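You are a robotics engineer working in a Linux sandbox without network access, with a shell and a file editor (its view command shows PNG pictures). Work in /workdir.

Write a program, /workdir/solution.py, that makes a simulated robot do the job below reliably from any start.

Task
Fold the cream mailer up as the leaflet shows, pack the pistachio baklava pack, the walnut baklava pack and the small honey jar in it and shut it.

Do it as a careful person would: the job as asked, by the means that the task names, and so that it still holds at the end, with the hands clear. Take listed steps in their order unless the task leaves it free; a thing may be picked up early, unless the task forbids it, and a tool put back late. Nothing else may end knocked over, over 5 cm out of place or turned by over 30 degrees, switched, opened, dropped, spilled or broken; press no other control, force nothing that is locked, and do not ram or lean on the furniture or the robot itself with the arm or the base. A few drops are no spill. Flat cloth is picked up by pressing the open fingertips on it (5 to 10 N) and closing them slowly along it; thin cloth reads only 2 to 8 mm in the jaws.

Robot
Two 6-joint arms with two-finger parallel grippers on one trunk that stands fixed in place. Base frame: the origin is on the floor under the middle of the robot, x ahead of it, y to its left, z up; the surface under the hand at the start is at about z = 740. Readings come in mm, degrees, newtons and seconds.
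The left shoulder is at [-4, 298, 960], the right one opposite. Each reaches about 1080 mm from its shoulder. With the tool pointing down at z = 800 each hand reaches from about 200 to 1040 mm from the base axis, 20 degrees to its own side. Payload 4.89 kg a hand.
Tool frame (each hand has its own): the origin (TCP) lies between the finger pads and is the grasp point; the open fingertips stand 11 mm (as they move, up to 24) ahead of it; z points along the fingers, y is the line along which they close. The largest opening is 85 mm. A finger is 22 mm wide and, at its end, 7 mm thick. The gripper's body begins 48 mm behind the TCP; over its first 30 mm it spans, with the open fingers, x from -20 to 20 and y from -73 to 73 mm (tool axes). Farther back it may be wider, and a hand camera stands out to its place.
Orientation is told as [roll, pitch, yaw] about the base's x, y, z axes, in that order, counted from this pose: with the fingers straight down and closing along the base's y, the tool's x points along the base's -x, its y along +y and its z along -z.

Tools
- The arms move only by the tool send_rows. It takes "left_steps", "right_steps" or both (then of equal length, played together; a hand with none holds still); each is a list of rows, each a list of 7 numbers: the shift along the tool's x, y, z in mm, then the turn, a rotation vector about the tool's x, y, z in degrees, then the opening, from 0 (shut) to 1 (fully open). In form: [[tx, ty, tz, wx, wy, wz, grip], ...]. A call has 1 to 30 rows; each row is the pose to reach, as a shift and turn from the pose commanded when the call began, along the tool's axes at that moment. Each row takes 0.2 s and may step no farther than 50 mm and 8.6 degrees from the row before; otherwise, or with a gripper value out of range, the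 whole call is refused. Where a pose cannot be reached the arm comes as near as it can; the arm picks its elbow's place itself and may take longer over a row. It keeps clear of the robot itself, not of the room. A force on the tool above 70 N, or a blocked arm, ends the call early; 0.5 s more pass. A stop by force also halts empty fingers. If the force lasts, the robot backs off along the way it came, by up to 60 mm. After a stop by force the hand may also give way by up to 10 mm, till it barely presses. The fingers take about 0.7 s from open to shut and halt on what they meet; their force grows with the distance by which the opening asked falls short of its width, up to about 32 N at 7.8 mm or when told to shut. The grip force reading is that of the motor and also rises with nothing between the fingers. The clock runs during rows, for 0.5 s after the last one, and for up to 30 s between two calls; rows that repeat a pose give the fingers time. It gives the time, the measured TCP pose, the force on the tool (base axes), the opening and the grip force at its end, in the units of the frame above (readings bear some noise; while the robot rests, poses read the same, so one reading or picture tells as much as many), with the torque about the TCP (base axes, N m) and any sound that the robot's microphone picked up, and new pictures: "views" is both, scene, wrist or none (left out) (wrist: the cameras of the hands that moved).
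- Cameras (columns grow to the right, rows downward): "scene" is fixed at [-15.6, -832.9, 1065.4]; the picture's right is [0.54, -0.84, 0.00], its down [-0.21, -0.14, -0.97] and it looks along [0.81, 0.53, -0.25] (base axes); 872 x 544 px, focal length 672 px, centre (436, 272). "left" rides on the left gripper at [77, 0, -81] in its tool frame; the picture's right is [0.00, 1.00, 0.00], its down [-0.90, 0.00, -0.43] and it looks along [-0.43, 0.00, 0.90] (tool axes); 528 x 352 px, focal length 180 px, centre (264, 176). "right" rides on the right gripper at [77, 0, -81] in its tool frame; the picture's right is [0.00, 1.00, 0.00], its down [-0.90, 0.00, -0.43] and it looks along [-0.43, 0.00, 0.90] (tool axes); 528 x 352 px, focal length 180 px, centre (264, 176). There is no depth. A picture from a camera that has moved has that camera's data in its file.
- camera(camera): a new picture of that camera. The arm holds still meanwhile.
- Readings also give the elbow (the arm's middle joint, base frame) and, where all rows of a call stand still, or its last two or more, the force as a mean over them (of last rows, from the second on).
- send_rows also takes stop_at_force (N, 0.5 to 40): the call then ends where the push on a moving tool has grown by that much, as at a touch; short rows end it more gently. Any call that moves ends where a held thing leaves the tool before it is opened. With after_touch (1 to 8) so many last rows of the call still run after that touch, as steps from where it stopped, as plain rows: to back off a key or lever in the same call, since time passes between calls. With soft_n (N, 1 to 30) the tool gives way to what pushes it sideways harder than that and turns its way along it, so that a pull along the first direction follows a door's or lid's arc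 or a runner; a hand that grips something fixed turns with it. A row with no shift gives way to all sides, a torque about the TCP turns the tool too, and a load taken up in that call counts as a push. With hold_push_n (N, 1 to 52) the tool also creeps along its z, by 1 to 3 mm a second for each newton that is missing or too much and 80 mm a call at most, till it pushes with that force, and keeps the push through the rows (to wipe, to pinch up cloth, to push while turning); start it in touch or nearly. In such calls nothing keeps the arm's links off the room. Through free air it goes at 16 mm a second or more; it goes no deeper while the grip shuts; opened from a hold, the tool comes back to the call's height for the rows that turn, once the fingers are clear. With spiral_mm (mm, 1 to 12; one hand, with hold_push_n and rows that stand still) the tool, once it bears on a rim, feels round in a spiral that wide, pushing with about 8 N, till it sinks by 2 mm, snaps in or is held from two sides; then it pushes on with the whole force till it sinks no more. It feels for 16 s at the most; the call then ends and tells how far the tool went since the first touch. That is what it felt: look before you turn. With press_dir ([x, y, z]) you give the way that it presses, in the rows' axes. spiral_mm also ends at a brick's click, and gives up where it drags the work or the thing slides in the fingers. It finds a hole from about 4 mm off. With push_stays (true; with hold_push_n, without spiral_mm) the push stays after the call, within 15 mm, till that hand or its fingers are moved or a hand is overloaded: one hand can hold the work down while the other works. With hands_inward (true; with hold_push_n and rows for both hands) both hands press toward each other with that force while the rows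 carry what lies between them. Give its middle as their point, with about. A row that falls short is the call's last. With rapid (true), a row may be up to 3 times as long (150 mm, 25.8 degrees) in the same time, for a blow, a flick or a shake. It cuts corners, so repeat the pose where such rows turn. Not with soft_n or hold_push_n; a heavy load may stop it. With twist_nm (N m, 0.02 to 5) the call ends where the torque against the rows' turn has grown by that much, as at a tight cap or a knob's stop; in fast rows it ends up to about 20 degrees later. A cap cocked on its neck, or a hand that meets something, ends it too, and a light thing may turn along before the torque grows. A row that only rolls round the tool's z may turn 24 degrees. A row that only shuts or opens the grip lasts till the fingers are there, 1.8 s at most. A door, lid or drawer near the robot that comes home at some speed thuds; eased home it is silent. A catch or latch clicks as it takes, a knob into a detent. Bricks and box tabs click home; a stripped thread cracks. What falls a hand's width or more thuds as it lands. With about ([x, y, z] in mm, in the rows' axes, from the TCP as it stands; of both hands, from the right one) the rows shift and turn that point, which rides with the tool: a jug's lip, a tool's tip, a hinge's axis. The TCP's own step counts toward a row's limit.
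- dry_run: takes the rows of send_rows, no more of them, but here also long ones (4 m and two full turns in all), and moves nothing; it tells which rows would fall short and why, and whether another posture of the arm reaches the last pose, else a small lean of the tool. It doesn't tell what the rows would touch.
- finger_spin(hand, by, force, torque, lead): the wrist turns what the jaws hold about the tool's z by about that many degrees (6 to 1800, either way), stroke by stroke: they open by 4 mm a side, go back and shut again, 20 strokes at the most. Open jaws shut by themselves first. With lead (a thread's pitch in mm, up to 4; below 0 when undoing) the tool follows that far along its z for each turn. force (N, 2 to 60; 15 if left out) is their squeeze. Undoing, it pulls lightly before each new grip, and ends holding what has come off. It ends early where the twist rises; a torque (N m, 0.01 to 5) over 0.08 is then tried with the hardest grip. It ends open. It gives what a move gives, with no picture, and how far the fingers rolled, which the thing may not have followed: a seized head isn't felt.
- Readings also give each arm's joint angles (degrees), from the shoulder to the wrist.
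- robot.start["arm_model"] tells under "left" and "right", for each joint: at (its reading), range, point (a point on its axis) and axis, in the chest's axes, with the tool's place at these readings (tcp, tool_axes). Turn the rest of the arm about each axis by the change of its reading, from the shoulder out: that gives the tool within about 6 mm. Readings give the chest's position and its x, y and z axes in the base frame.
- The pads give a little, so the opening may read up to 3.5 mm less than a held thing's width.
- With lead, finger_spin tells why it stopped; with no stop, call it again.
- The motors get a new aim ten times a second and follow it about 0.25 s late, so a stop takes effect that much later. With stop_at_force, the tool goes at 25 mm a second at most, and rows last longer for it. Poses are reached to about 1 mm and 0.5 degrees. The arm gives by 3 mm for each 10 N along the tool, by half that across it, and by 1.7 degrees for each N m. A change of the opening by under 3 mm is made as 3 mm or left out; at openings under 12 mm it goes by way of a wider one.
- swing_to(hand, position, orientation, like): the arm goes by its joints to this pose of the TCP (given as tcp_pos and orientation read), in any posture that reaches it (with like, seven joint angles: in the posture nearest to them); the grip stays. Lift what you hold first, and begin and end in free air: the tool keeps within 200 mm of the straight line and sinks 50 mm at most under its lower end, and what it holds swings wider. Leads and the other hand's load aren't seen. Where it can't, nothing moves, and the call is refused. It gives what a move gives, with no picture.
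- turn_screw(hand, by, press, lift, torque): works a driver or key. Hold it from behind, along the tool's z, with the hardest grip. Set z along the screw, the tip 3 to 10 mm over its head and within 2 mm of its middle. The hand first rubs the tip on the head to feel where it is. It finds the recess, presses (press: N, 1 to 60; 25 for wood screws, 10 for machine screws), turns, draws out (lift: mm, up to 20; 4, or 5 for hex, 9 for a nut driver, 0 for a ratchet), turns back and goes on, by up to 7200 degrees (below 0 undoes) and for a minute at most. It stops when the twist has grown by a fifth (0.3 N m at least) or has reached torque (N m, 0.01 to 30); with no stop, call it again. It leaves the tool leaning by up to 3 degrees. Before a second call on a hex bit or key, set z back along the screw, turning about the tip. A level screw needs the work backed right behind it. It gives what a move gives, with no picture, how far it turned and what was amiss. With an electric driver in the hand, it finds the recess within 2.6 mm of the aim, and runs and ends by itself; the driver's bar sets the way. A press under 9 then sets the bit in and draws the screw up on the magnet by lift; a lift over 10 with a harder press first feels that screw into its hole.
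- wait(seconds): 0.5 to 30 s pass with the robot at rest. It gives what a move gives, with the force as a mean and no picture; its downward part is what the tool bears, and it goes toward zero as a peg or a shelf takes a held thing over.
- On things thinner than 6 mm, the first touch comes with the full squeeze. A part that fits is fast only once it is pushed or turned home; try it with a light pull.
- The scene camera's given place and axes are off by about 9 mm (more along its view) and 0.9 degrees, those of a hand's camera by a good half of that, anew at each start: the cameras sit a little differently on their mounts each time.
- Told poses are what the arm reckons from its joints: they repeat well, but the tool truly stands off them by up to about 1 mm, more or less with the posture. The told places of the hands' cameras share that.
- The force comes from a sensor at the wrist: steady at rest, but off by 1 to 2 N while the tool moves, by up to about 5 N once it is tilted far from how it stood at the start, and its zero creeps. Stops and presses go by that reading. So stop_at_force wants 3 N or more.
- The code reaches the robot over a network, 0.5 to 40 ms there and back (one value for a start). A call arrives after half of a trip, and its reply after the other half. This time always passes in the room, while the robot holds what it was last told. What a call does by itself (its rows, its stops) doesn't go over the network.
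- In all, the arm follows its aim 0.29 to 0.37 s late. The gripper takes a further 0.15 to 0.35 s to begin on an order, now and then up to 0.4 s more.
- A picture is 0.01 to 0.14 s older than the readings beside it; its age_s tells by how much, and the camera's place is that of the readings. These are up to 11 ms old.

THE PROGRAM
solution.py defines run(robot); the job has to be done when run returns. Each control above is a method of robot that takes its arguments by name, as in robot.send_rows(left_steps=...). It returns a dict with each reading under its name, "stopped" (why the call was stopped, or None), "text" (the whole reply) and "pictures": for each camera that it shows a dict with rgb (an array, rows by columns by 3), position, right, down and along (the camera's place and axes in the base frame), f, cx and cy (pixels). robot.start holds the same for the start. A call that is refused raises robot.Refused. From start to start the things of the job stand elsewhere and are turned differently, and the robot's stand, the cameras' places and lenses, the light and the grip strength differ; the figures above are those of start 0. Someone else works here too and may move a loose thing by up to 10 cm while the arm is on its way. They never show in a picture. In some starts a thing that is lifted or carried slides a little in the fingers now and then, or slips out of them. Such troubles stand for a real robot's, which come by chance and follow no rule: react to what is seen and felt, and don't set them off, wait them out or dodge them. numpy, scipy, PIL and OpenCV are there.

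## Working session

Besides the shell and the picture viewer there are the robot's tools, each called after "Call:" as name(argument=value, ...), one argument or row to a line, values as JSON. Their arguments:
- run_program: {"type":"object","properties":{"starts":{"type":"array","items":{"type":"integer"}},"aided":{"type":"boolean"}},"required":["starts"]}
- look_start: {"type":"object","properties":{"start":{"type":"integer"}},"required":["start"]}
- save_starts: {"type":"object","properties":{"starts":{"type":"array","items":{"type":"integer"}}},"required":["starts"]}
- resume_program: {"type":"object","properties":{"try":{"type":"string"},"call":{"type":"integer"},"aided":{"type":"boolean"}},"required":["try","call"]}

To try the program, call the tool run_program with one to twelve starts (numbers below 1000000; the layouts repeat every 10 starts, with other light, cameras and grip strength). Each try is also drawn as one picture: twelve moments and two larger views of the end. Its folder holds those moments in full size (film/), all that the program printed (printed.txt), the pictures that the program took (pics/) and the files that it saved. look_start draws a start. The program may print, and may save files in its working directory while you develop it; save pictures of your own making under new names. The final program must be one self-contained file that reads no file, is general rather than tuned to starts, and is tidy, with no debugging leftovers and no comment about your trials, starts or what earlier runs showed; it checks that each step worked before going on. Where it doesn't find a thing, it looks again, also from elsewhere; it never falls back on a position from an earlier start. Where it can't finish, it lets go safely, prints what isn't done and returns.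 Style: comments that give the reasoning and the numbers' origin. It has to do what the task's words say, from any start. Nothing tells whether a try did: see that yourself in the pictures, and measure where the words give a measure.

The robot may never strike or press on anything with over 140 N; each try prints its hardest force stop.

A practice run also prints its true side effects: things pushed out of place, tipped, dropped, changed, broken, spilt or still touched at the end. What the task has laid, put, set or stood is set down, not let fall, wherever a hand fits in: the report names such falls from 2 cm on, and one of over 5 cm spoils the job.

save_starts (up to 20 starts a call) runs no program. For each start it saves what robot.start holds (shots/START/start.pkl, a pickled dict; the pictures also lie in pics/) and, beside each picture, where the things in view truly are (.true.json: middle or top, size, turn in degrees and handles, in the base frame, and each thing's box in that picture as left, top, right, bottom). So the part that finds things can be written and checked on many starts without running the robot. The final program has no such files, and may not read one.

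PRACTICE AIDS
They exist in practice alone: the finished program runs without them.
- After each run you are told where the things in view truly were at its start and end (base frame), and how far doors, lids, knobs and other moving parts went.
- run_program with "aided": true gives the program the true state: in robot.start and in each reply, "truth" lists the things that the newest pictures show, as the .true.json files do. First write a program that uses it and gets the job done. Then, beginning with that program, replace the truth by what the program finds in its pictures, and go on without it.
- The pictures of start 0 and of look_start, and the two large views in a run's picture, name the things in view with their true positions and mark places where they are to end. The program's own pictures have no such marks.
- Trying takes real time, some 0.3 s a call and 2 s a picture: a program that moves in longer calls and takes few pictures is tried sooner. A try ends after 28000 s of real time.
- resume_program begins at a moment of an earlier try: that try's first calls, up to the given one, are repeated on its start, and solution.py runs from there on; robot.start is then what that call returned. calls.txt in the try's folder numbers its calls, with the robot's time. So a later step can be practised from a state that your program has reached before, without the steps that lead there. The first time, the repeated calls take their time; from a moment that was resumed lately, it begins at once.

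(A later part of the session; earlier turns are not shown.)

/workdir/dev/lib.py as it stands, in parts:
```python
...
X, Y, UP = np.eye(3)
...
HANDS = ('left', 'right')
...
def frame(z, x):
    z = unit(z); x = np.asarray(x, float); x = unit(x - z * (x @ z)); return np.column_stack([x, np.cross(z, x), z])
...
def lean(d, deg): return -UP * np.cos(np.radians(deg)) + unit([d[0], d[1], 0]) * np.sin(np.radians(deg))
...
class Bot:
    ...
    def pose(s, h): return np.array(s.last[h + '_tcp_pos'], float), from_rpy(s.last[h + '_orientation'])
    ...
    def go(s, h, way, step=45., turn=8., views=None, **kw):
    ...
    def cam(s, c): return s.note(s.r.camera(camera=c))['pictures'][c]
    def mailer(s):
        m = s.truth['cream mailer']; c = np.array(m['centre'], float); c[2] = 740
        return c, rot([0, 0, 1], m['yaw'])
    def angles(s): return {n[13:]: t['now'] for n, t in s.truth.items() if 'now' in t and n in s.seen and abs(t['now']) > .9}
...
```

View /workdir/view/leaf.png

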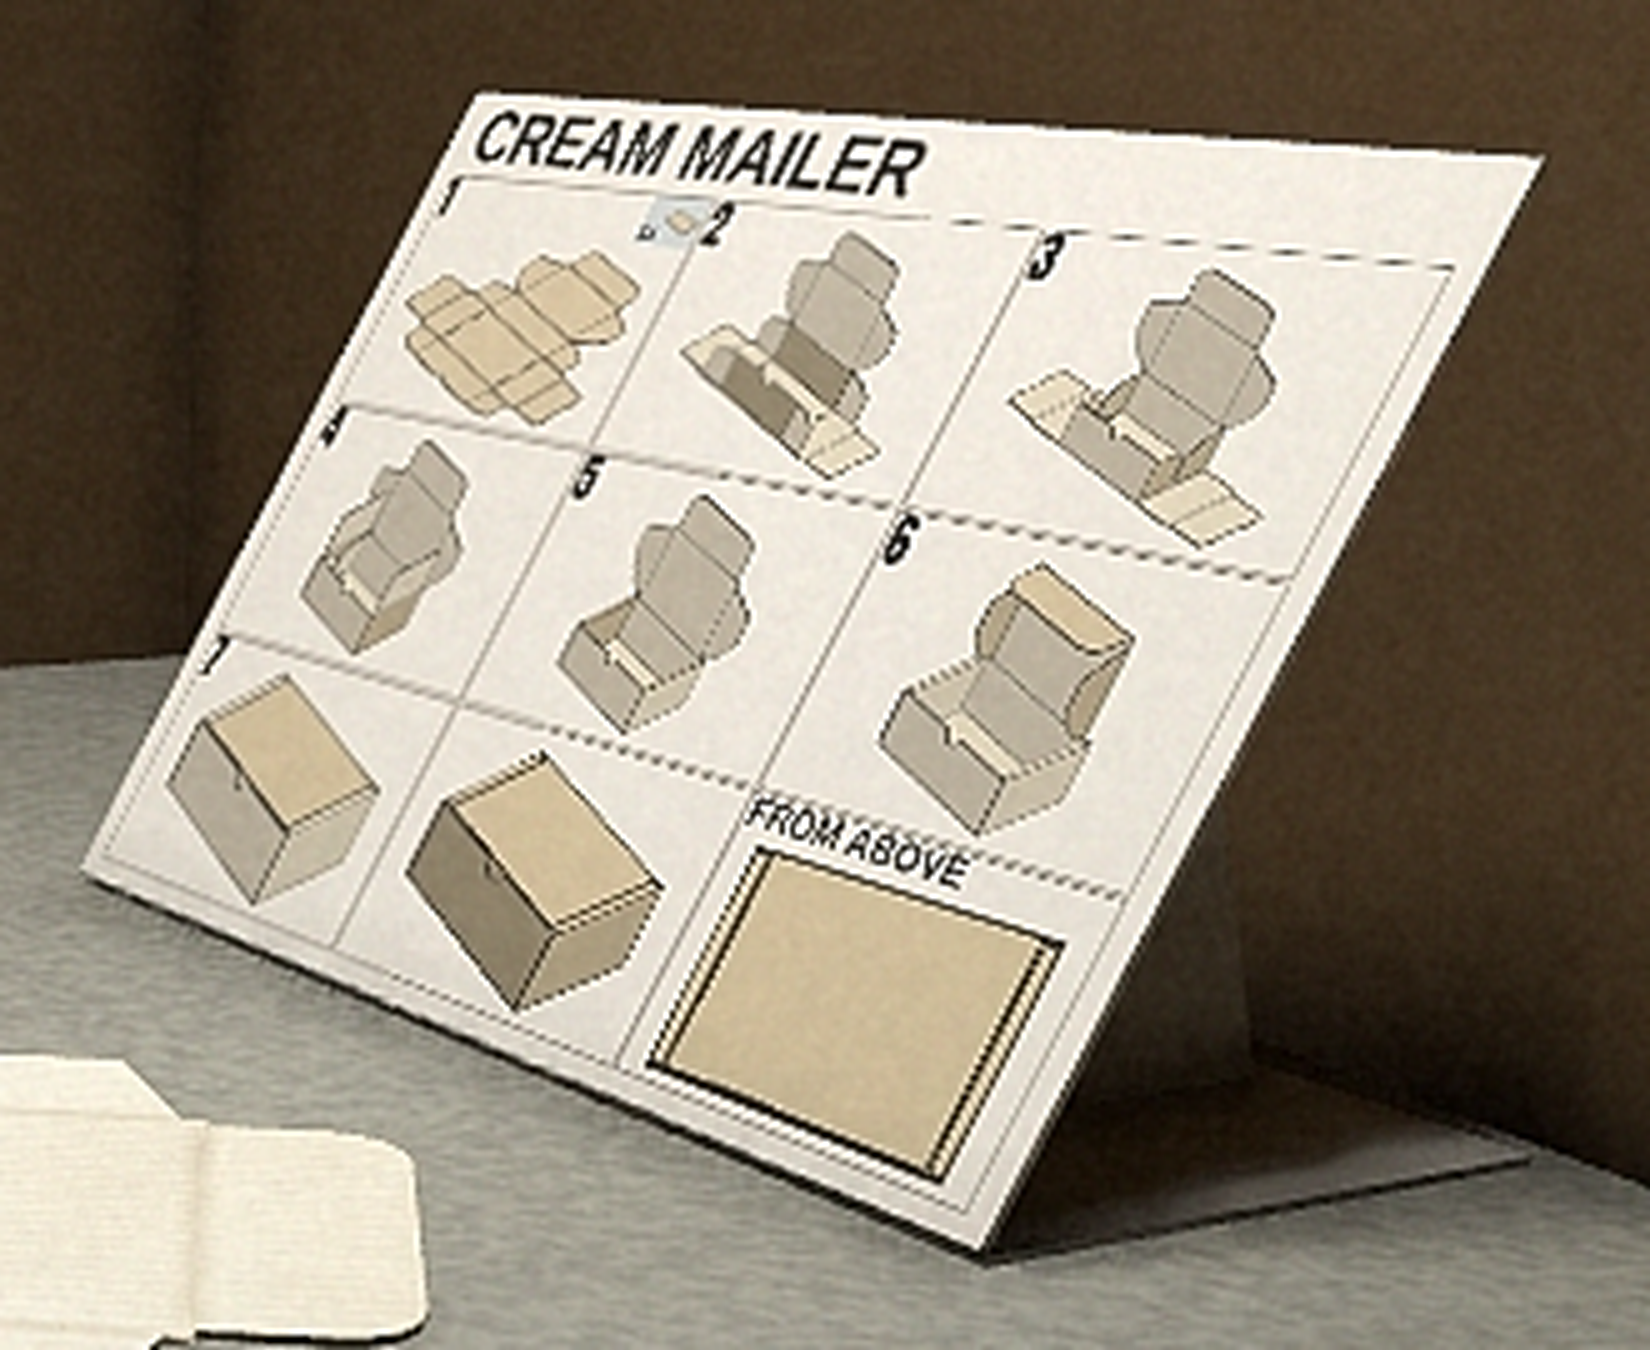

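View /workdir/start0/pics/000_scene.png

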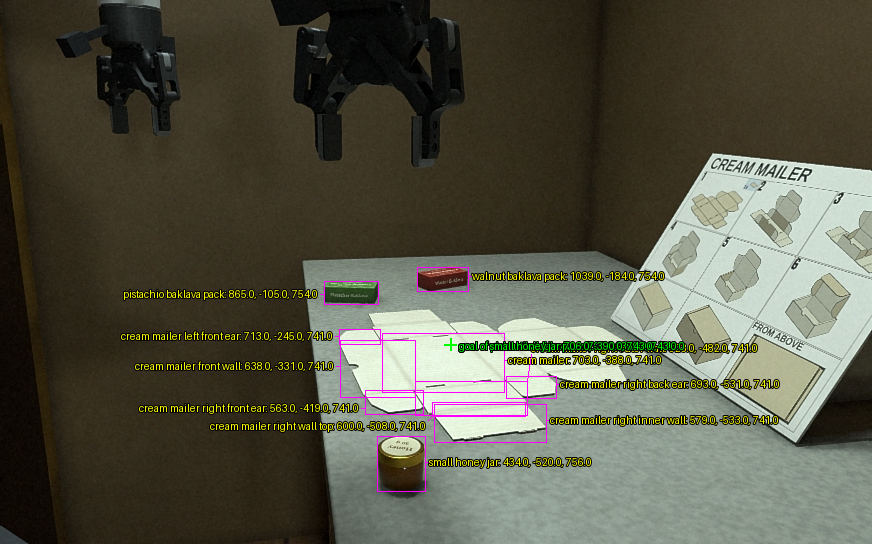

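```bash
cd /workdir; cat dev/e6.py; cat dev/rect.py; cat dev/sil.py; cat dev/tab.py; ls runs/009_start2 runs/009_start2/pics; cat shots/0/pics/*right*.true.json | head -c 3000
```

```text
def run(robot):
    b = Bot(robot); keep = {'start': robot.start, 'views': []}
    c, M = b.mailer(); t = c + M @ np.array([0, 60, 0])
    near = 'left' if c[1] > 0 else 'right'; far = 'right' if c[1] > 0 else 'left'
    home = {h: b.cmd[h] for h in HANDS}
    sg = {'left': 1, 'right': -1}
    park = {h: (np.array([400, 450 * sg[h], 1050.]), R0) for h in HANDS}
    b.go(far, [park[far]])
    for h, L in ((near, [(400, 0, 0), (330, 0, 80), (300, 0, -80), (230, 15, 0)]), (far, [(400, 15, 0), (330, 20, 70), (330, 20, -70)])):
        for d, tilt, spin in L:
            p, R = view_pose(h, t, d, tilt, spin)
            r = b.go(h, [(p, R, 1)] * 3, views='wrist')
            keep['views'].append((h, r['pictures'][h], b.pose(h)))
            if c[0] > 790: print(h, posture(h, p, R)[:2], b.joints(h)[5], posture(h, p, R)[2][0], r[h + '_elbow'], b.pose(h)[0] - p)
        b.go(h, [park[h]])
    keep['truth'] = b.truth; keep['scene'] = b.cam('scene')
    pickle.dump(keep, open('keep.pkl', 'wb'))
import pickle,numpy as np,cv2
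k=pickle.load(open('runs/002_start8/keep.pkl','rb'))
m=k['truth']['cream mailer']; c=np.array(m['centre']); a=np.radians(m['yaw'])
R=np.array([[np.cos(a),-np.sin(a),0],[np.sin(a),np.cos(a),0],[0,0,1]])
ims=[]
for n in ('top0','top1'):
    p=k[n][0]; S=.6
    u,v=np.meshgrid(np.arange(-240,240,S),np.arange(300,-140,-S))
    P=np.stack([u,v,u*0+2],-1)@R.T+c-p['position']
    z=P@p['along']; x=P@p['right']/z*p['f']+p['cx']; y=P@p['down']/z*p['f']+p['cy']
    ims.append(cv2.remap(p['rgb'],x.astype('f4'),y.astype('f4'),cv2.INTER_CUBIC))
cv2.imwrite('view/rect.png',np.hstack(ims)[:,:,::-1])
import pickle,numpy as np,cv2
k=pickle.load(open('runs/002_start8/keep.pkl','rb'))
ims=[]
for n in ('open','half','shut','side'):
    p,(t,R),g=k[n]
    ax=R[:,1] if n!='side' else R[:,0]
    S=.4
    u,v=np.meshgrid(np.arange(-100 if n=='side' else -80,100 if n=='side' else 80,S),np.arange(-180,40,S))
    P=t+u[...,None]*ax+v[...,None]*R[:,2]-p['position']
    z=P@p['along']; x=P@p['right']/z*p['f']+p['cx']; y=P@p['down']/z*p['f']+p['cy']
    im=cv2.remap(p['rgb'],x.astype('f4'),y.astype('f4'),cv2.INTER_CUBIC)
    im=(255*(im/255.)**.5).astype('u1')
    for a in range(-100,101,20):
        X=int((a-u[0,0])/S); cv2.line(im,(X,0),(X,600),(255,255,0) if a==0 else (0,160,255),1); 
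    for a in range(-180,41,20):
        Y=int((a-v[0,0])/S); cv2.line(im,(0,Y),(600,Y),(255,255,0) if a==0 else (0,160,255),1); cv2.putText(im,str(a),(0,Y),0,.4,(255,255,255))
    ims.append(im)
cv2.imwrite('view/sil.png',np.hstack(ims)[:,:,::-1])
import pickle,numpy as np,cv2,json,glob
tiles=[]
for s in range(10):
    th={}
    for f in glob.glob(f'shots/{s}/pics/*.true.json'):
        for t in json.load(open(f))['things']: th[t['name']]=t
    st=pickle.load(open(f'shots/{s}/start.pkl','rb'))
    S=3.
    y,x=np.meshgrid(np.arange(1000,-1000,-S)*1.,np.arange(1400,0,-S)*1.)
    if th['cream mailer']['centre'][1]<0: y=y[:,266:]; x=x[:,266:]
    else: y=y[:,:401]; x=x[:,:401]
    out=np.zeros(x.shape+(3,),'u1')
    for cam in ('scene','right','left') if th['cream mailer']['centre'][1]>0 else ('scene','left','right'):
        p=st['pictures'][cam]
        P=np.stack([x,y,x*0+740],-1)-p['position']
        z=P@p['along']; u=P@p['right']/z*p['f']+p['cx']; v=P@p['down']/z*p['f']+p['cy']
        im=cv2.remap(p['rgb'],u.astype('f4'),v.astype('f4'),cv2.INTER_LINEAR)
        ok=(z>0)&(u>0)&(v>0)&(u<p['rgb'].shape[1]-1)&(v<p['rgb'].shape[0]-1)
        if cam!='scene': ok&=(v<210)|((abs(u-264)<70)&(v<320))
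        out[ok]=im[ok]
    for by in (420,-420):
        c=(int((y[0,0]-by)/S),int((1400-60)/S))
        cv2.circle(out,c,int(915/S),(255,255,0),1); cv2.circle(out,c,int(1030/S),(255,0,255),1)
    cv2.putText(out,str(s),(5,25),0,.9,(255,255,255),2)
    tiles.append(out[:400,:400])
cv2.imwrite('view/tab.png',np.vstack([np.hstack(tiles[:5]),np.hstack(tiles[5:])])[:,:,::-1])
runs/009_start2:
calls.txt
film
film.png
keep.pkl
pics
printed.txt
solution.py

runs/009_start2/pics:
000_left.json
000_left.png
000_right.json
000_right.png
000_scene.json
000_scene.png
002_left.json
002_left.png
004_left.json
004_left.png
007_left.json
007_left.png
008_left.json
008_left.png
011_right.json
011_right.png
012_right.json
012_right.png
014_right.json
014_right.png
017_scene.json
017_scene.png
{"time_s": 0.0, "things": [{"name": "cream mailer", "centre": [703.0, -388.0, 741.0], "size": [186.0, 113.0, 3.0], "yaw": -131.0, "tilt": 0, "foot_top_z": [740.0, 743.0], "box": [267, 206, 337, 265]}, {"name": "pistachio baklava pack", "centre": [865.0, -105.0, 754.0], "size": [88.0, 44.0, 28.0], "yaw": -60.0, "tilt": 0, "foot_top_z": [740.0, 768.0]}, {"name": "cream mailer inside", "top": [706.0, -390.0, 743.0], "size": [142.0, 86.0], "yaw": -131.0}, {"name": "walnut baklava pack", "centre": [1039.0, -184.0, 754.0], "size": [88.0, 44.0, 28.0], "yaw": -22.0, "tilt": 0, "foot_top_z": [740.0, 768.0], "box": [341, 301, 369, 326]}, {"name": "small honey jar", "centre": [434.0, -520.0, 756.0], "size": [42.0, 42.0, 33.0], "yaw": 113.0, "tilt": 0, "foot_top_z": [740.0, 773.0], "box": [246, 130, 268, 154]}, {"name": "cream mailer right inner wall", "centre": [579.0, -533.0, 741.0], "handles": [[564.0, -550.0, 741.0]], "moves": "turns", "axis": [-0.76, 0.65, 0.0], "pivot": [598.0, -510.0, 741.0], "now": 0.0,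 "shut_open": [90.0, 0.0], "box": [230, 178, 276, 219]}, {"name": "cream mailer right front ear", "centre": [563.0, -419.0, 741.0], "handles": [[554.0, -437.0, 741.0]], "moves": "turns", "axis": [-0.76, 0.65, 0.0], "pivot": [578.0, -399.0, 741.0], "now": -0.0, "shut_open": [90.0, 0.0], "box": [285, 183, 316, 207]}, {"name": "cream mailer right wall top", "centre": [600.0, -508.0, 741.0], "moves": "turns", "axis": [-0.76, 0.65, 0.0], "pivot": [603.0, -505.0, 741.0], "now": 0.0, "shut_open": [90.0, 0.0], "box": [248, 192, 278, 221]}, {"name": "cream mailer right outer wall", "centre": [623.0, -482.0, 741.0], "moves": "turns", "axis": [-0.76, 0.65, 0.0], "pivot": [643.0, -459.0, 741.0], "now": -0.0, "shut_open": [90.0, 0.0], "box": [248, 192, 297, 233]}, {"name": "cream mailer right back ear", "centre": [693.0, -531.0, 741.0], "handles": [[678.0, -543.0, 741.0]], "moves": "turns", "axis": [-0.76, 0.65, 0.0], "pivot": [711.0, -513.0, 741.0], "now": 0.0, "shut_open": [90.0, 0.0], "box": [242, 225, 267, 246]}, {"name": "cream mailer front wall", "centre": [638.0, -331.0, 741.0], "moves": "turns", "axis": [0.65, 0.76, 0.0], "pivot": [661.0, -351.0, 741.0], "now": 0.0, "shut_open": [90.0, 0.0], "box": [298, 191, 346, 236]}, {"name": "cream mailer left front ear", "centre": [713.0, -245.0, 741.0], "handles": [[729.0, -233.0, 741.0]], "moves": "turns", "axis": [0.76, -0.65, 0.0], "pivot": [695.0, -262.0, 741.0], "now": -0.0, "shut_open": [90.0, 0.0]}]}
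```

```bash
cd /workdir; cat > dev/rect2.py <<'E'
import pickle,numpy as np,cv2,sys
k=pickle.load(open('runs/009_start%s/keep.pkl'%sys.argv[1],'rb'))
m=k['truth']['cream mailer']; c=np.array(m['centre']); a=np.radians(m['yaw']); c[2]=740
R=np.array([[np.cos(a),-np.sin(a),0],[np.sin(a),np.cos(a),0],[0,0,1]])
ims=[]
for i in (1,3):
    p=k['views'][i][1]; S=.6
    u,v=np.meshgrid(np.arange(-240,240,S),np.arange(300,-140,-S))
    P=np.stack([u,v,u*0+3],-1)@R.T+c-p['position']
    z=P@p['along']; x=P@p['right']/z*p['f']+p['cx']; y=P@p['down']/z*p['f']+p['cy']
    ims.append(cv2.remap(p['rgb'],x.astype('f4'),y.astype('f4'),cv2.INTER_CUBIC))
cv2.imwrite('view/rect.png',np.hstack(ims)[:,:,::-1])
v=[x[1]['rgb'] for x in k['views']]; v.append(v[0]*0); v.append(v[0]*0)
cv2.imwrite('view/views.png',np.vstack([np.hstack(v[0:3]),np.hstack(v[3:6])])[:,:,::-1])
print({a:b for a,b in k['views'][0][1].items() if a!='rgb'})
E
python3 dev/rect2.py 2
```

```text
{'position': array([ 754.9,  312.8, 1128.4]), 'right': array([-0.0419,  0.9991,  0.0018]), 'down': array([0.9024, 0.037 , 0.4293]), 'along': array([ 0.4288,  0.0196, -0.9032]), 'f': 180.0, 'cx': 264.0, 'cy': 176.0, 'age_s': 0.036}
```

View /workdir/view/rect.png

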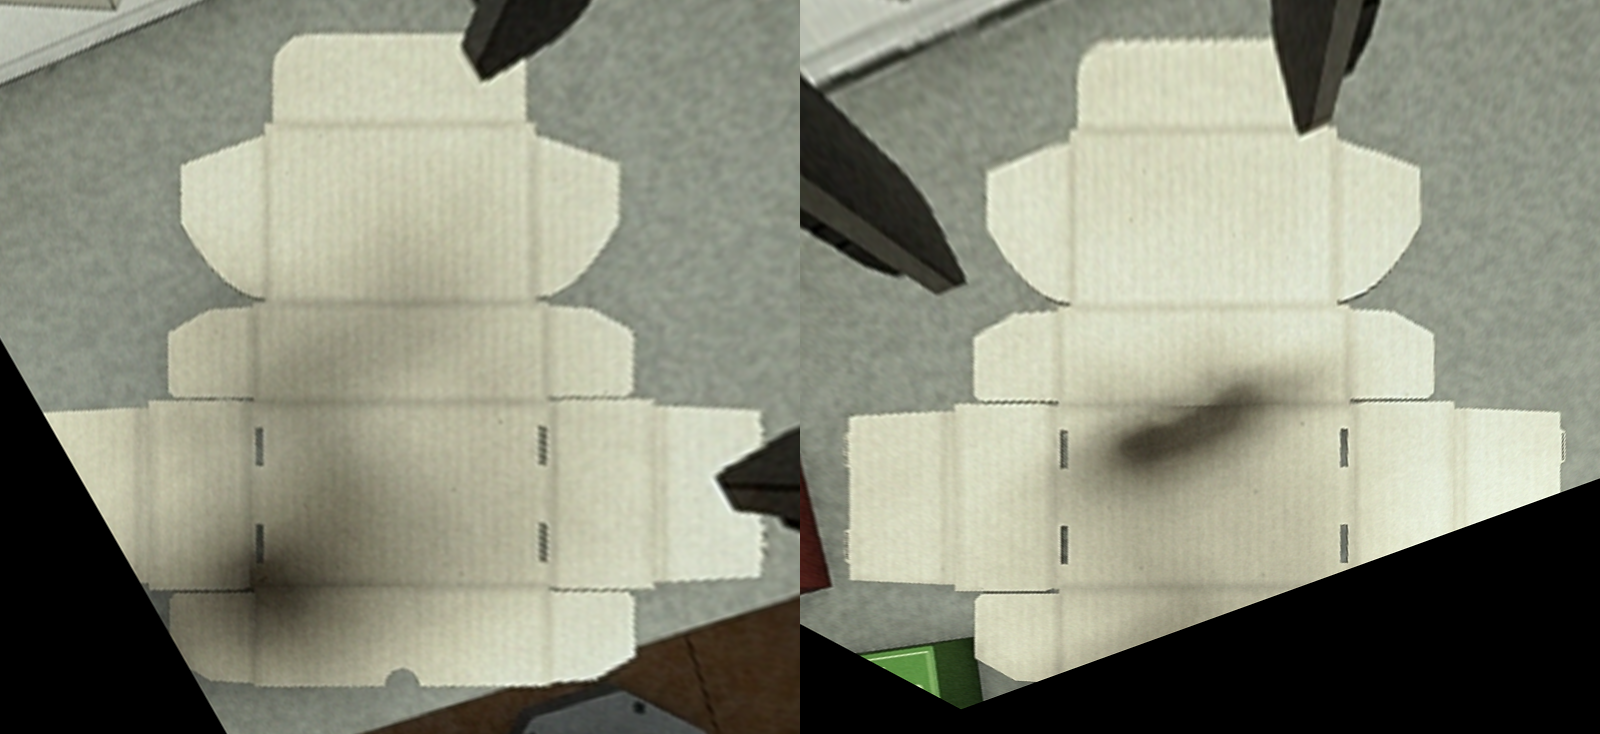

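View /workdir/view/views.png

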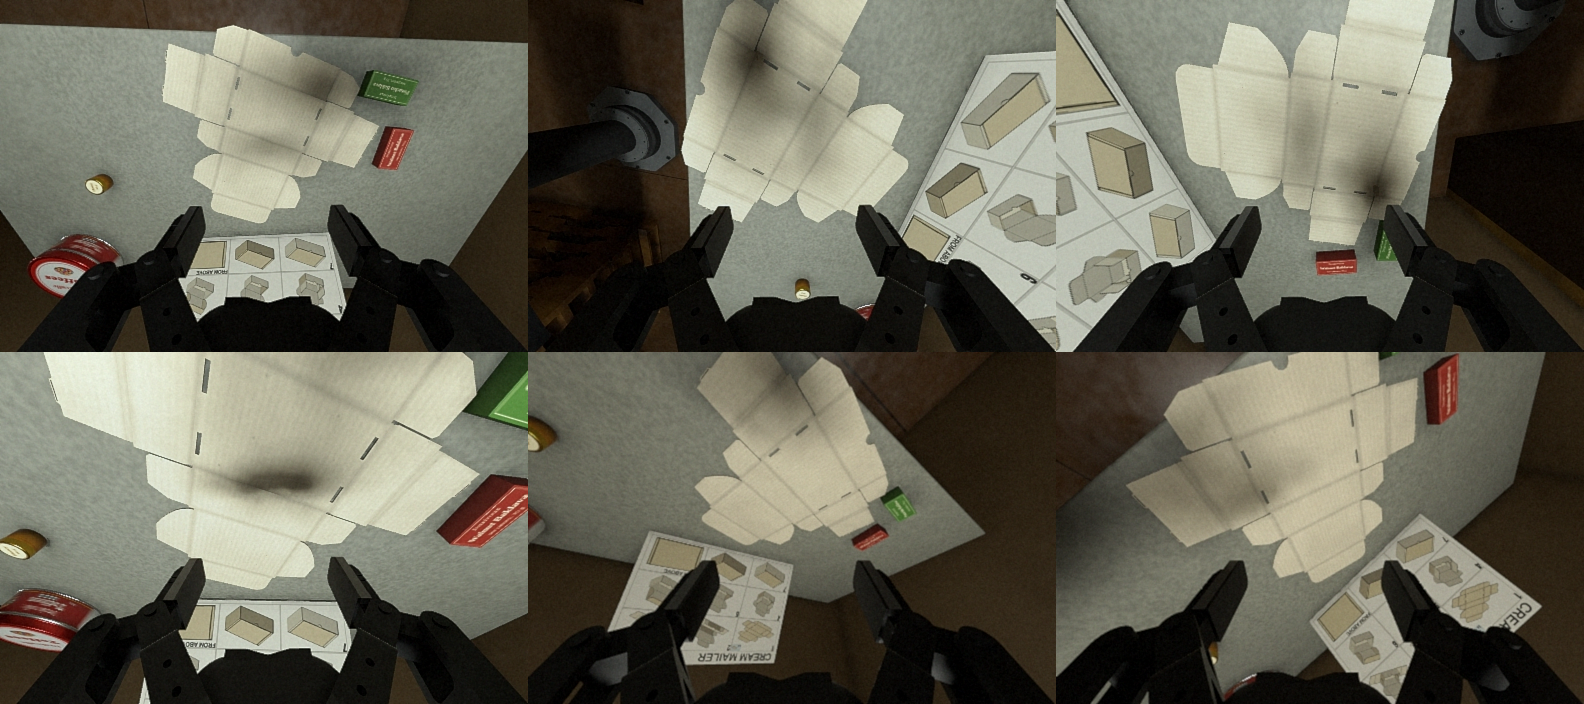

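```bash
cd /workdir; cat > dev/cal1.py <<'E'
import pickle,numpy as np,cv2
from scipy.optimize import least_squares
from scipy.ndimage import map_coordinates, gaussian_filter
np.set_printoptions(precision=2,suppress=True,linewidth=170)
def rv(v): return cv2.Rodrigues(np.radians(np.asarray(v,float)))[0]
# straight edges of the right half, counter-clockwise (outward normal on the right-hand side of travel)
E=[((15,-117.5),(86,-117.5)),((92,-115.5),(114,-115.5)),((118,-114),(138,-103)),((140,-99),(140,-64)),
   ((144,-56.5),(152,-56.5)),((158,-53),(217,-50)),((219,-48),(219,-44)),((219,-14),(219,14)),((219,44),(219,48)),((217,50),(158,53)),((152,56.5),(144,56.5)),
   ((140,64),(140,99)),((138,103),(118,114)),((114,115.5),(104,115.5)),
   ((100,128),(108,133)),((112,138),(119,146)),((123,152),(129,163)),
   ((131.5,171),(131.5,199)),((128,204),(86,219)),((76,233),(76,262)),((56,280),(0,280))]
E=np.array(E,float)
def samples(E):
    P=[];N=[];I=[]
    for i,(a,b) in enumerate(E):
        n=max(2,int(np.linalg.norm(b-a)/4)); d=(b-a)/np.linalg.norm(b-a)
        for u in np.linspace(0,1,n):
            for s in (1,-1):
                P.append(np.r_[(a+(b-a)*u)*[s,1],3]); N.append([d[1]*s,-d[0],0]); I.append((i,u))
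    return np.array(P),np.array(N),np.array(I)
def proj(p,cal,P):
    A=np.array([p['right'],p['down'],p['along']]); Q=((P-p['position'])@A.T-cal[:3])@rv(cal[3:6])
    x=Q[:,:2]/Q[:,2:]; r2=(x**2).sum(1,keepdims=True)
    return x*(1+cal[7]*r2)*p['f']*(1+cal[6])+[p['cx']+cal[8],p['cy']+cal[9]]
def world(pose,P): return P@rv([0,0,pose[2]]).T+[pose[0],pose[1],740]
K=[pickle.load(open(f'runs/009_start{s}/keep.pkl','rb')) for s in (2,5,8)]
P,N,I=samples(E); ne=len(E)
def unpack(x): return x[:9].reshape(3,3),x[9:69].reshape(3,2,10),x[69:].reshape(ne,2)
x=np.zeros(69+2*ne)
for i,k in enumerate(K): m=k['truth']['cream mailer']; x[3*i:3*i+3]=[*m['centre'][:2],m['yaw']]
x0=x.copy()
def pts(off,p,pose):
    i=I[:,0].astype(int); Q=P+N*(off[i,0]*(1-I[:,1])+off[i,1]*I[:,1])[:,None]
    W=world(pose,Q); return W
for it,rng in enumerate((6,4,3,2,1.5,1.5)):
    poses,cals,off=unpack(x); obs=[]
    for i,k in enumerate(K):
        for h,p,_ in k['views']:
            j=int(h=='right'); W=pts(off,p,poses[i]); Nw=N@rv([0,0,poses[i][2]]).T
            T=np.cross([0,0,1],Nw); uv=proj(p,cals[i,j],W); t=proj(p,cals[i,j],W+T)-uv; n=np.c_[t[:,1],-t[:,0]]; n/=np.linalg.norm(n,axis=1,keepdims=True)
            n*=np.sign(((proj(p,cals[i,j],W+Nw)-uv)*n).sum(1))[:,None]
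            g=gaussian_filter(p['rgb'][...,0].astype(float),.5); s=np.arange(-rng-.5,rng+.51,.25)
            S=uv[:,None]+n[:,None]*s[:,None]; v=map_coordinates(g,[S[...,1],S[...,0]],order=3,mode='nearest')
            d=v[:,:-4]-v[:,4:]; b=d.argmax(1); ar=np.arange(len(b))
            away=((p['position']-W)*Nw).sum(1)<0
            ok=(d.max(1)>15)&(b>0)&(b<d.shape[1]-1)&(uv[:,0]>5)&(uv[:,0]<523)&(uv[:,1]>5)&(uv[:,1]<200)
            bb=np.clip(b,1,d.shape[1]-2); sub=(d[ar,bb-1]-d[ar,bb+1])/(2*(d[ar,bb-1]-2*d[ar,bb]+d[ar,bb+1])-1e-9)
            obs.append((i,j,p,ok,uv+n*(s[b+2]+.25*sub)[:,None],n,away))
    def res(x,split=False):
        poses,cals,off=unpack(x); r=[]
        for i,j,p,ok,m,n,aw in obs: r.append(((proj(p,cals[i,j],pts(off,p,poses[i]))-m)*n).sum(1)[ok])
        if split: return r
        sg=np.array([5,5,5,.5,.5,.5,.01,.01,1,1]) if it>2 else np.array([5,5,5,.5,.5,.5,1e-4,1e-4,.01,.01])
        return np.concatenate(r+[(cals/sg).ravel(),off.ravel()/(10 if it>1 else .05),(x[:9]-x0[:9])/.3])
    x=least_squares(res,x,loss='soft_l1',f_scale=.4,max_nfev=12).x
    r=res(x,1); print(it,[f'{np.median(np.abs(a)):.2f}' for a in r])
poses,cals,off=unpack(x); print(poses-x0[:9].reshape(3,3)); print(cals.reshape(6,10)*[1,1,1,1,1,1,100,100,1,1])
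for e,o in zip(E,off):
    d=(e[1]-e[0])/np.linalg.norm(e[1]-e[0]); n=np.array([d[1],-d[0]]); print(e[0]+n*o[0],e[1]+n*o[1])
ra=np.concatenate([a[o[6][o[3]]] for a,o in zip(r,obs)]); rb=np.concatenate([a[~o[6][o[3]]] for a,o in zip(r,obs)]); print(np.median(ra),np.median(rb))
pickle.dump((poses,cals),open('dev/cal1.pkl','wb'))
E
time python3 dev/cal1.py
```

```text
0 ['0.74', '1.22', '1.53', '1.47', '0.59', '0.85', '0.99', '1.28', '1.08', '1.41', '3.14', '1.87', '1.65', '1.10', '0.51', '0.65', '0.69', '0.82', '1.09', '0.70', '1.24']
1 ['0.65', '1.23', '1.51', '1.43', '0.76', '0.47', '0.71', '0.69', '0.99', '0.83', '1.03', '1.25', '1.76', '1.40', '0.47', '0.71', '0.75', '0.86', '0.93', '0.83', '0.75']
2 ['0.65', '0.80', '1.16', '1.32', '0.73', '0.51', '0.70', '0.57', '0.93', '0.79', '0.89', '0.96', '1.34', '1.43', '0.48', '0.69', '0.70', '0.85', '0.93', '0.85', '0.59']
3 ['0.22', '0.78', '0.68', '0.34', '0.13', '0.29', '0.16', '0.21', '0.34', '0.22', '0.38', '0.28', '0.28', '0.35', '0.19', '0.20', '0.17', '0.10', '0.31', '0.86', '0.28']
4 ['0.16', '1.26', '0.31', '0.17', '0.09', '0.15', '0.15', '0.13', '0.16', '0.18', '0.16', '0.23', '0.29', '0.43', '0.14', '0.13', '0.21', '0.08', '0.27', '0.83', '0.28']
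5 ['0.14', '0.34', '0.30', '0.15', '0.08', '0.13', '0.12', '0.15', '0.16', '0.23', '0.13', '0.18', '0.34', '0.48', '0.13', '0.13', '0.20', '0.08', '0.25', '0.79', '0.29']
[[ 0.06  0.73 -0.48]
 [-0.39  1.09  0.13]
 [ 0.11 -0.61  0.37]]
[[ 2.46  1.53 -4.76 -0.07 -0.28  0.64 -0.14 -0.57  0.02  0.17]
 [ 3.96  1.86  3.2  -0.3  -0.1  -0.06  0.76  0.06 -0.4   0.17]
 [ 1.92  0.08  3.71 -0.03 -0.19 -0.53  1.86 -0.18  0.12  2.55]
 [ 4.85 -2.98 -8.49  0.24  0.31  0.07  0.32 -0.49 -0.69 -0.09]
 [ 4.64  4.87  3.01 -0.51  0.04 -0.13  0.94  1.05 -1.44 -1.09]
 [ 2.43  1.45  1.35  0.28  0.49 -0.1  -0.07 -0.51 -0.33  0.12]]
[  15.  -116.9] [  86.   -117.11]
[  92.   -115.02] [ 114.   -113.62]
[ 117.51 -113.11] [ 137.49 -102.07]
[142.42 -99.  ] [142.11 -64.  ]
[144.   -57.47] [152.   -57.52]
[158.02 -53.38] [217.04 -50.82]
[220.06 -48.  ] [219.93 -44.  ]
[219.96 -14.  ] [219.85  14.  ]
[219.89  44.  ] [219.95  48.  ]
[217.08  51.57] [158.07  54.41]
[152.   58.6] [144.    58.68]
[141.85  64.  ] [142.05  99.  ]
[137.81 102.66] [117.82 113.67]
[114.   114.35] [104.   115.02]
[100.71 126.86] [108.16 132.75]
[112.79 137.31] [119.67 145.41]
[124.22 151.33] [130.76 162.04]
[133.81 171.  ] [133.76 199.  ]
[128.27 204.76] [ 86.2  219.57]
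[ 77.52 233.  ] [ 77.12 262.  ]
[ 56.   282.13] [  0.   282.21]
0.00018036869656966738 0.04072547218833288
real	0m7.941s
user	0m12.220s
sys	0m0.244s
```

```bash
cd /workdir; python3 - <<'E'
s=open('dev/cal1.py').read()
s=s.replace("x=least_squares(res,x,loss='soft_l1',f_scale=.4,max_nfev=12).x","""for _ in range(4):
        r0=res(x); J=np.array([(res(x+e*1e-5)-r0)/1e-5 for e in np.eye(len(x))]).T
        nd=sum(o[3].sum() for o in obs); w=np.ones(len(r0)); sc=max(.25,rng/4); w[:nd]=1/np.sqrt(1+(r0[:nd]/sc)**2)/1.0
        x=x-np.linalg.lstsq(J*w[:,None],r0*w,rcond=None)[0]""").replace("(6,4,3,2,1.5,1.5)","(6,5,4,3,2,1.5,1.5,1.5,1.5,1.5)").replace("if it>2 else","if it>FREE else").replace("import pickle","import sys;FREE=int(sys.argv[1])\nimport pickle",1)
s+="""
ims=[]
for o,a in zip(obs,r):
    i,j,p,ok,m,n,aw=o; im=p['rgb'][:220].copy()
    for q,nn,e in zip(m[ok],n[ok],a): cv2.line(im,tuple(np.int32(q)),tuple(np.int32(q+nn*e*15)),(255,0,0),1)
    ims.append(im)
cv2.imwrite('view/res.png',np.vstack([np.hstack(ims[k:k+3]) for k in (0,10,18)])[:,:,::-1])
"""
open('dev/cal1.py','w').write(s)
E
python3 dev/cal1.py 99 | sed -n '7,19p'; python3 dev/cal1.py 4 | sed -n '10,60p'
```

```text
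6 ['0.09', '0.17', '0.33', '0.14', '0.08', '0.18', '0.21', '0.13', '0.20', '0.25', '0.15', '0.15', '0.34', '0.62', '0.17', '0.13', '0.20', '0.11', '0.19', '1.12', '0.30']
7 ['0.09', '0.16', '0.34', '0.14', '0.08', '0.19', '0.21', '0.13', '0.20', '0.24', '0.15', '0.15', '0.34', '0.61', '0.16', '0.13', '0.19', '0.11', '0.17', '0.87', '0.29']
8 ['0.10', '0.15', '0.35', '0.14', '0.08', '0.19', '0.21', '0.13', '0.20', '0.24', '0.15', '0.15', '0.33', '0.59', '0.16', '0.13', '0.18', '0.11', '0.19', '0.81', '0.31']
9 ['0.10', '0.15', '0.35', '0.13', '0.08', '0.19', '0.21', '0.13', '0.20', '0.24', '0.15', '0.15', '0.33', '0.58', '0.16', '0.13', '0.18', '0.11', '0.20', '0.78', '0.32']
[[ 0.25  0.5  -0.26]
 [-0.46  0.65  0.25]
 [ 0.34 -0.66  0.24]]
[[ 2.15  1.67 -7.59 -0.02 -0.16  0.48  0.   -0.    0.   -0.  ]
 [ 3.58  1.76  3.88 -0.29  0.1  -0.18  0.   -0.   -0.   -0.  ]
 [ 1.37  1.46  8.15  0.87 -0.21 -0.59  0.    0.    0.    0.  ]
 [ 4.71 -2.7  -9.84  0.25  0.49  0.02  0.   -0.   -0.   -0.  ]
 [ 6.6   7.45  5.95 -0.54  0.15  0.    0.   -0.   -0.   -0.  ]
 [ 3.01  1.79 -0.83  0.37  0.45  0.02 -0.   -0.   -0.   -0.  ]]
9 ['0.10', '0.11', '0.30', '0.15', '0.09', '0.12', '0.15', '0.15', '0.15', '0.20', '0.15', '0.14', '0.32', '0.42', '0.11', '0.12', '0.20', '0.09', '0.21', '0.45', '0.27']
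[[ 0.23  0.42 -0.21]
 [-0.34  0.72  0.07]
 [ 0.43 -0.59  0.13]]
[[ 2.08  1.39 -4.96 -0.08 -0.1   0.44 -0.15 -0.58  0.2   0.12]
 [ 3.28  1.89  2.68 -0.26  0.06 -0.26  0.82  0.26 -0.41  0.09]
 [ 2.51  0.89  5.93  0.38 -0.28 -0.52  0.91  0.04  0.43  1.53]
 [ 4.85 -3.08 -8.83  0.22  0.28  0.13  0.36 -0.41 -0.76 -0.07]
 [11.85  2.63 11.26 -0.54 -0.39 -0.16 -0.19 -0.33  0.31 -1.81]
 [ 2.66  1.36  0.51  0.31  0.36  0.11  0.07 -0.25 -0.51  0.04]]
[  15.   -117.35] [  86.   -117.48]
[  92.  -115.4] [ 114.   -113.95]
[ 117.64 -113.35] [ 137.57 -102.23]
[142.39 -99.  ] [142.03 -64.  ]
[144.   -57.85] [152.   -57.89]
[158.04 -53.74] [217.06 -51.13]
[220. -48.] [219.9 -44. ]
[219.92 -14.  ] [219.83  14.  ]
[219.94  44.  ] [219.9  48. ]
[217.06  51.21] [158.05  54.01]
[152.    58.24] [144.    58.32]
[142.03  64.  ] [142.16  99.  ]
[137.68 102.41] [117.68 113.41]
[114.   113.94] [104.   114.62]
[100.91 126.55] [108.35 132.44]
[113.   137.13] [119.91 145.21]
[124.52 151.17] [130.98 161.92]
[133.85 171.  ] [133.85 199.  ]
[128.17 204.48] [ 86.1  219.28]
[ 77.58 233.  ] [ 77.22 262.  ]
[ 56.  281.8] [  0.   281.86]
-0.011431325949523907 0.042627981150771384
```

View /workdir/view/res.png

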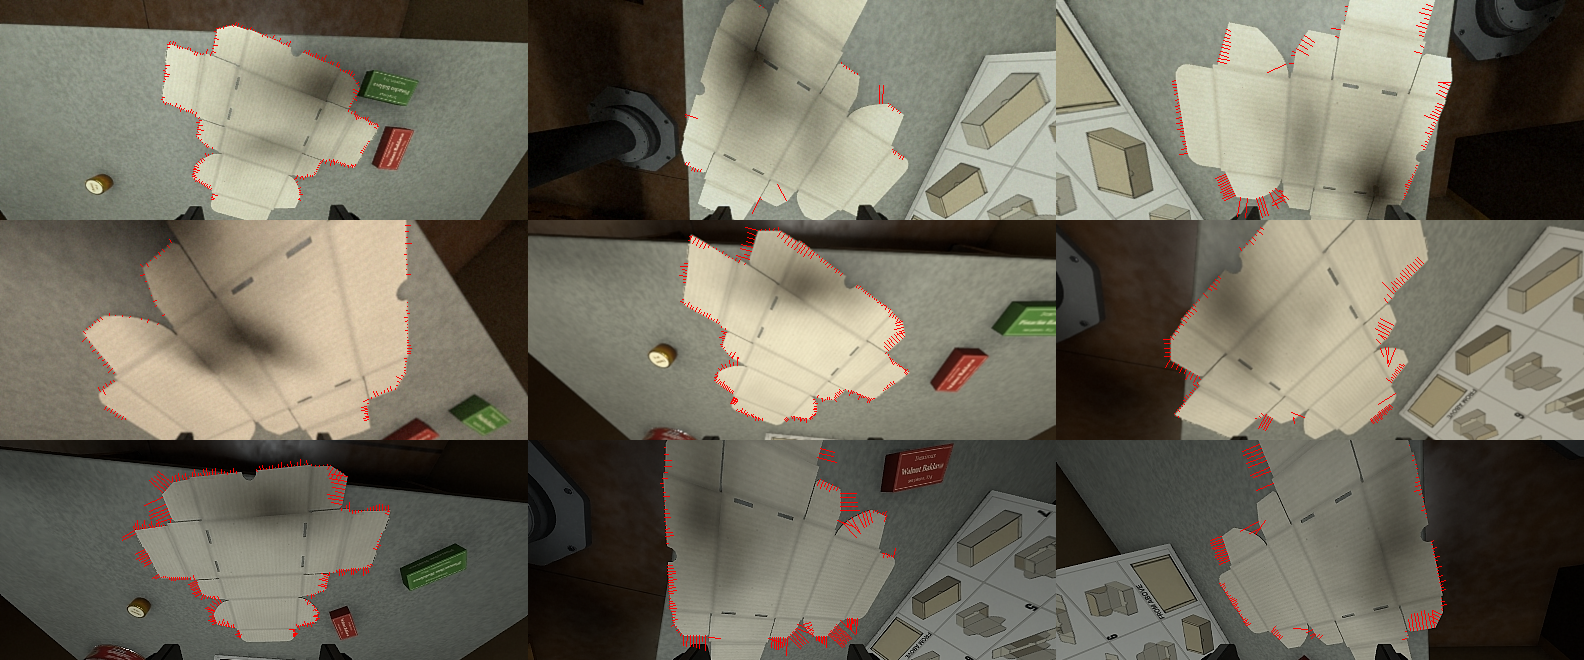

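```bash
cd /workdir
cat dev/e5.py; sed -n 1,200p runs/008_start8/solution.py | grep -n "def hold" -A14; cat runs/008_start8/calls.txt | cut -c1-150 | head -30
```

```text
def run(robot):
    b = Bot(robot); b.cam('scene')
    c, M = b.mailer(); W, H = 'left', 'right'
    P = lambda x, y, z: c + M @ np.array([x, y, z])
    hold(b, H, P(50, 10, 3), frame(lean(-M @ X, 15), -M @ Y + .0 * M @ X) @ rot(UP, 0) if 0 else frame(lean(-M @ X, 15), M @ X), 20)
    def T(o, z, t=50, x=-55):
        R = frame(lean(M @ Y, t), -M @ Y)
        return (P(x, -56.5 - o, z) - R @ np.array([-11, 0, 24.]), R, 0)
    def A(a, r, n=-1.5, t=50):
        s = np.radians(a); return T(r * np.cos(s) - n * np.sin(s), 1.5 + r * np.sin(s) + n * np.cos(s), t)
    travel(b, W, *T(90, 100))
    b.go(W, [T(80, -5), T(56, -5), T(56, -5), T(56, -5)]); f0 = np.array(b.last[W + '_mean force'])
    def show(tag):
        p, R = b.pose(W)
        print(tag, 'tip', M.T @ (p + R @ np.array([-11, 0, 24.]) - c), 'F', np.round(M.T @ (np.array(b.last.get(W + '_mean force')) - f0), 2).tolist(), b.last['stopped'], list(b.angles().items()), b.truth['cream mailer']['centre'])
    show('under')
    for a in (10, 20):
        b.go(W, [A(a, 55)] * 4, views='scene', step=15); show('push %d' % a)
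    for a in (30, 45, 60, 75, 90, 105, 120, 135):
        b.go(W, [A(a, 48)] * 4, views='scene', step=15); show('push %d' % a)
        b.go(W, [A(max(10, a - 70), 50)] * 4, views='scene', step=15); show('  rel')
    b.note(robot.wait(seconds=20)); b.cam('scene'); show('later')
108:def hold(b, h, tip, R, n=15):
109-    z = R[:, 2]; p = tip - 24 * z
110-    travel(b, h, p + 120 * UP, R, 0)
111-    r = b.go(h, [(p + 15 * UP, R, 0)])
112-    r = b.go(h, [(p - 5 * UP, R, 0)], stop_at_force=4)
113-    r = b.go(h, [(b.cmd[h][0], R, 0)] * 6, hold_push_n=n, press_dir=list(map(float, R.T @ -UP)), push_stays=True)
114-    print('hold', b.pose(h)[0] - p, b.force(h), r['text'].split('\nleft_tcp')[0][:300], b.joints(h))
115-def run(robot):
116-    b = Bot(robot); b.cam('scene')
117-    c, M = b.mailer(); W, H = 'left', 'right'
118-    P = lambda x, y, z: c + M @ np.array([x, y, z])
119-    hold(b, H, P(50, 10, 3), frame(lean(-M @ X, 15), -M @ Y + .0 * M @ X) @ rot(UP, 0) if 0 else frame(lean(-M @ X, 15), M @ X), 20)
120-    def T(o, z, t=50, x=-55):
121-        R = frame(lean(M @ Y, t), -M @ Y)
122-        return (P(x, -56.5 - o, z) - R @ np.array([-11, 0, 24.]), R, 0)
1 0.1 s camera
2 2.7 s send_rows
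3 4.0 s send_rows
4 5.5 s send_rows
5 7.3 s send_rows
6 10.4 s send_rows
7 12.2 s send_rows
8 13.7 s send_rows
9 15.2 s send_rows
10 16.7 s send_rows
11 18.3 s send_rows
12 20.0 s send_rows
13 21.7 s send_rows
14 23.5 s send_rows
15 25.4 s send_rows
16 27.5 s send_rows
17 29.6 s send_rows
18 31.8 s send_rows
19 33.9 s send_rows
20 36.2 s send_rows
21 38.2 s send_rows
22 40.5 s send_rows
23 42.6 s send_rows
24 44.9 s send_rows
25 46.9 s send_rows
26 67.5 s wait
27 67.5 s camera
```

```bash
cd /workdir; cat > dev/e7.py <<'E'
def run(robot):
    b = Bot(robot); b.cam('scene'); b.grip = {h: 0 for h in HANDS}
    c, M = b.mailer(); W, H = 'left', 'right'
    P = lambda x, y, z: c + M @ np.array([x, y, z])
    def T(o, z, t=50, x=-25):
        R = frame(lean(M @ Y, t), -M @ Y)
        return (P(x, -56.5 - o, z) - R @ np.array([-11, 0, 24.]), R, 0)
    def A(a, r, t=30):
        s = np.radians(a); n = np.array([0, -np.sin(s), -np.cos(s)]); d = np.array([0, -np.cos(s), np.sin(s)])
        R = frame(lean(M @ Y, t), -M @ Y); k = R.T @ M @ -n
        return (P(-25, -56.5, 1.5) + M @ (d * r + 1.5 * n) - R @ np.array([11 * np.clip(k[0] / .1, -1, 1), 0, 24.]), R, 0)
    def show(tag):
        print(tag, 'F', np.round(M.T @ (np.array(b.last.get(W + '_mean force')) - f0), 1).tolist(), b.last['stopped'], list(b.angles().items()), b.truth['cream mailer']['centre'], b.truth['cream mailer']['yaw'])
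    b.go(W, [A(40, 52, 50)] * 4, step=15); f0 = np.array(b.last[W + '_mean force'])
    b.go(W, [A(a, 45, 50) for a in range(50, 120, 10)] + [A(120, 45, 40)] * 3, views='scene'); show(120)
    p, R = b.pose(H); b.go(H, [(p + 20 * UP, R, 0), (p + 120 * UP + M @ X * 100, R, 0)])
    for a in (135, 150, 160, 170, 177):
        b.go(W, [A(q, 45, 30) for q in range(125, a, 8)] + [A(a, 45, 30)] * 3, views='scene', step=10); show(a)
        b.go(W, [A(q, 45, 30) for q in range(a, 50, -10)] + [A(50, 50, 50)] * 3, views='scene'); show('  rel')
        if a < 177: b.go(W, [A(q, 45, 40) for q in range(60, 125, 10)])
E
cat dev/lib.py dev/e7.py > solution.py
```

```text
(no output)
```

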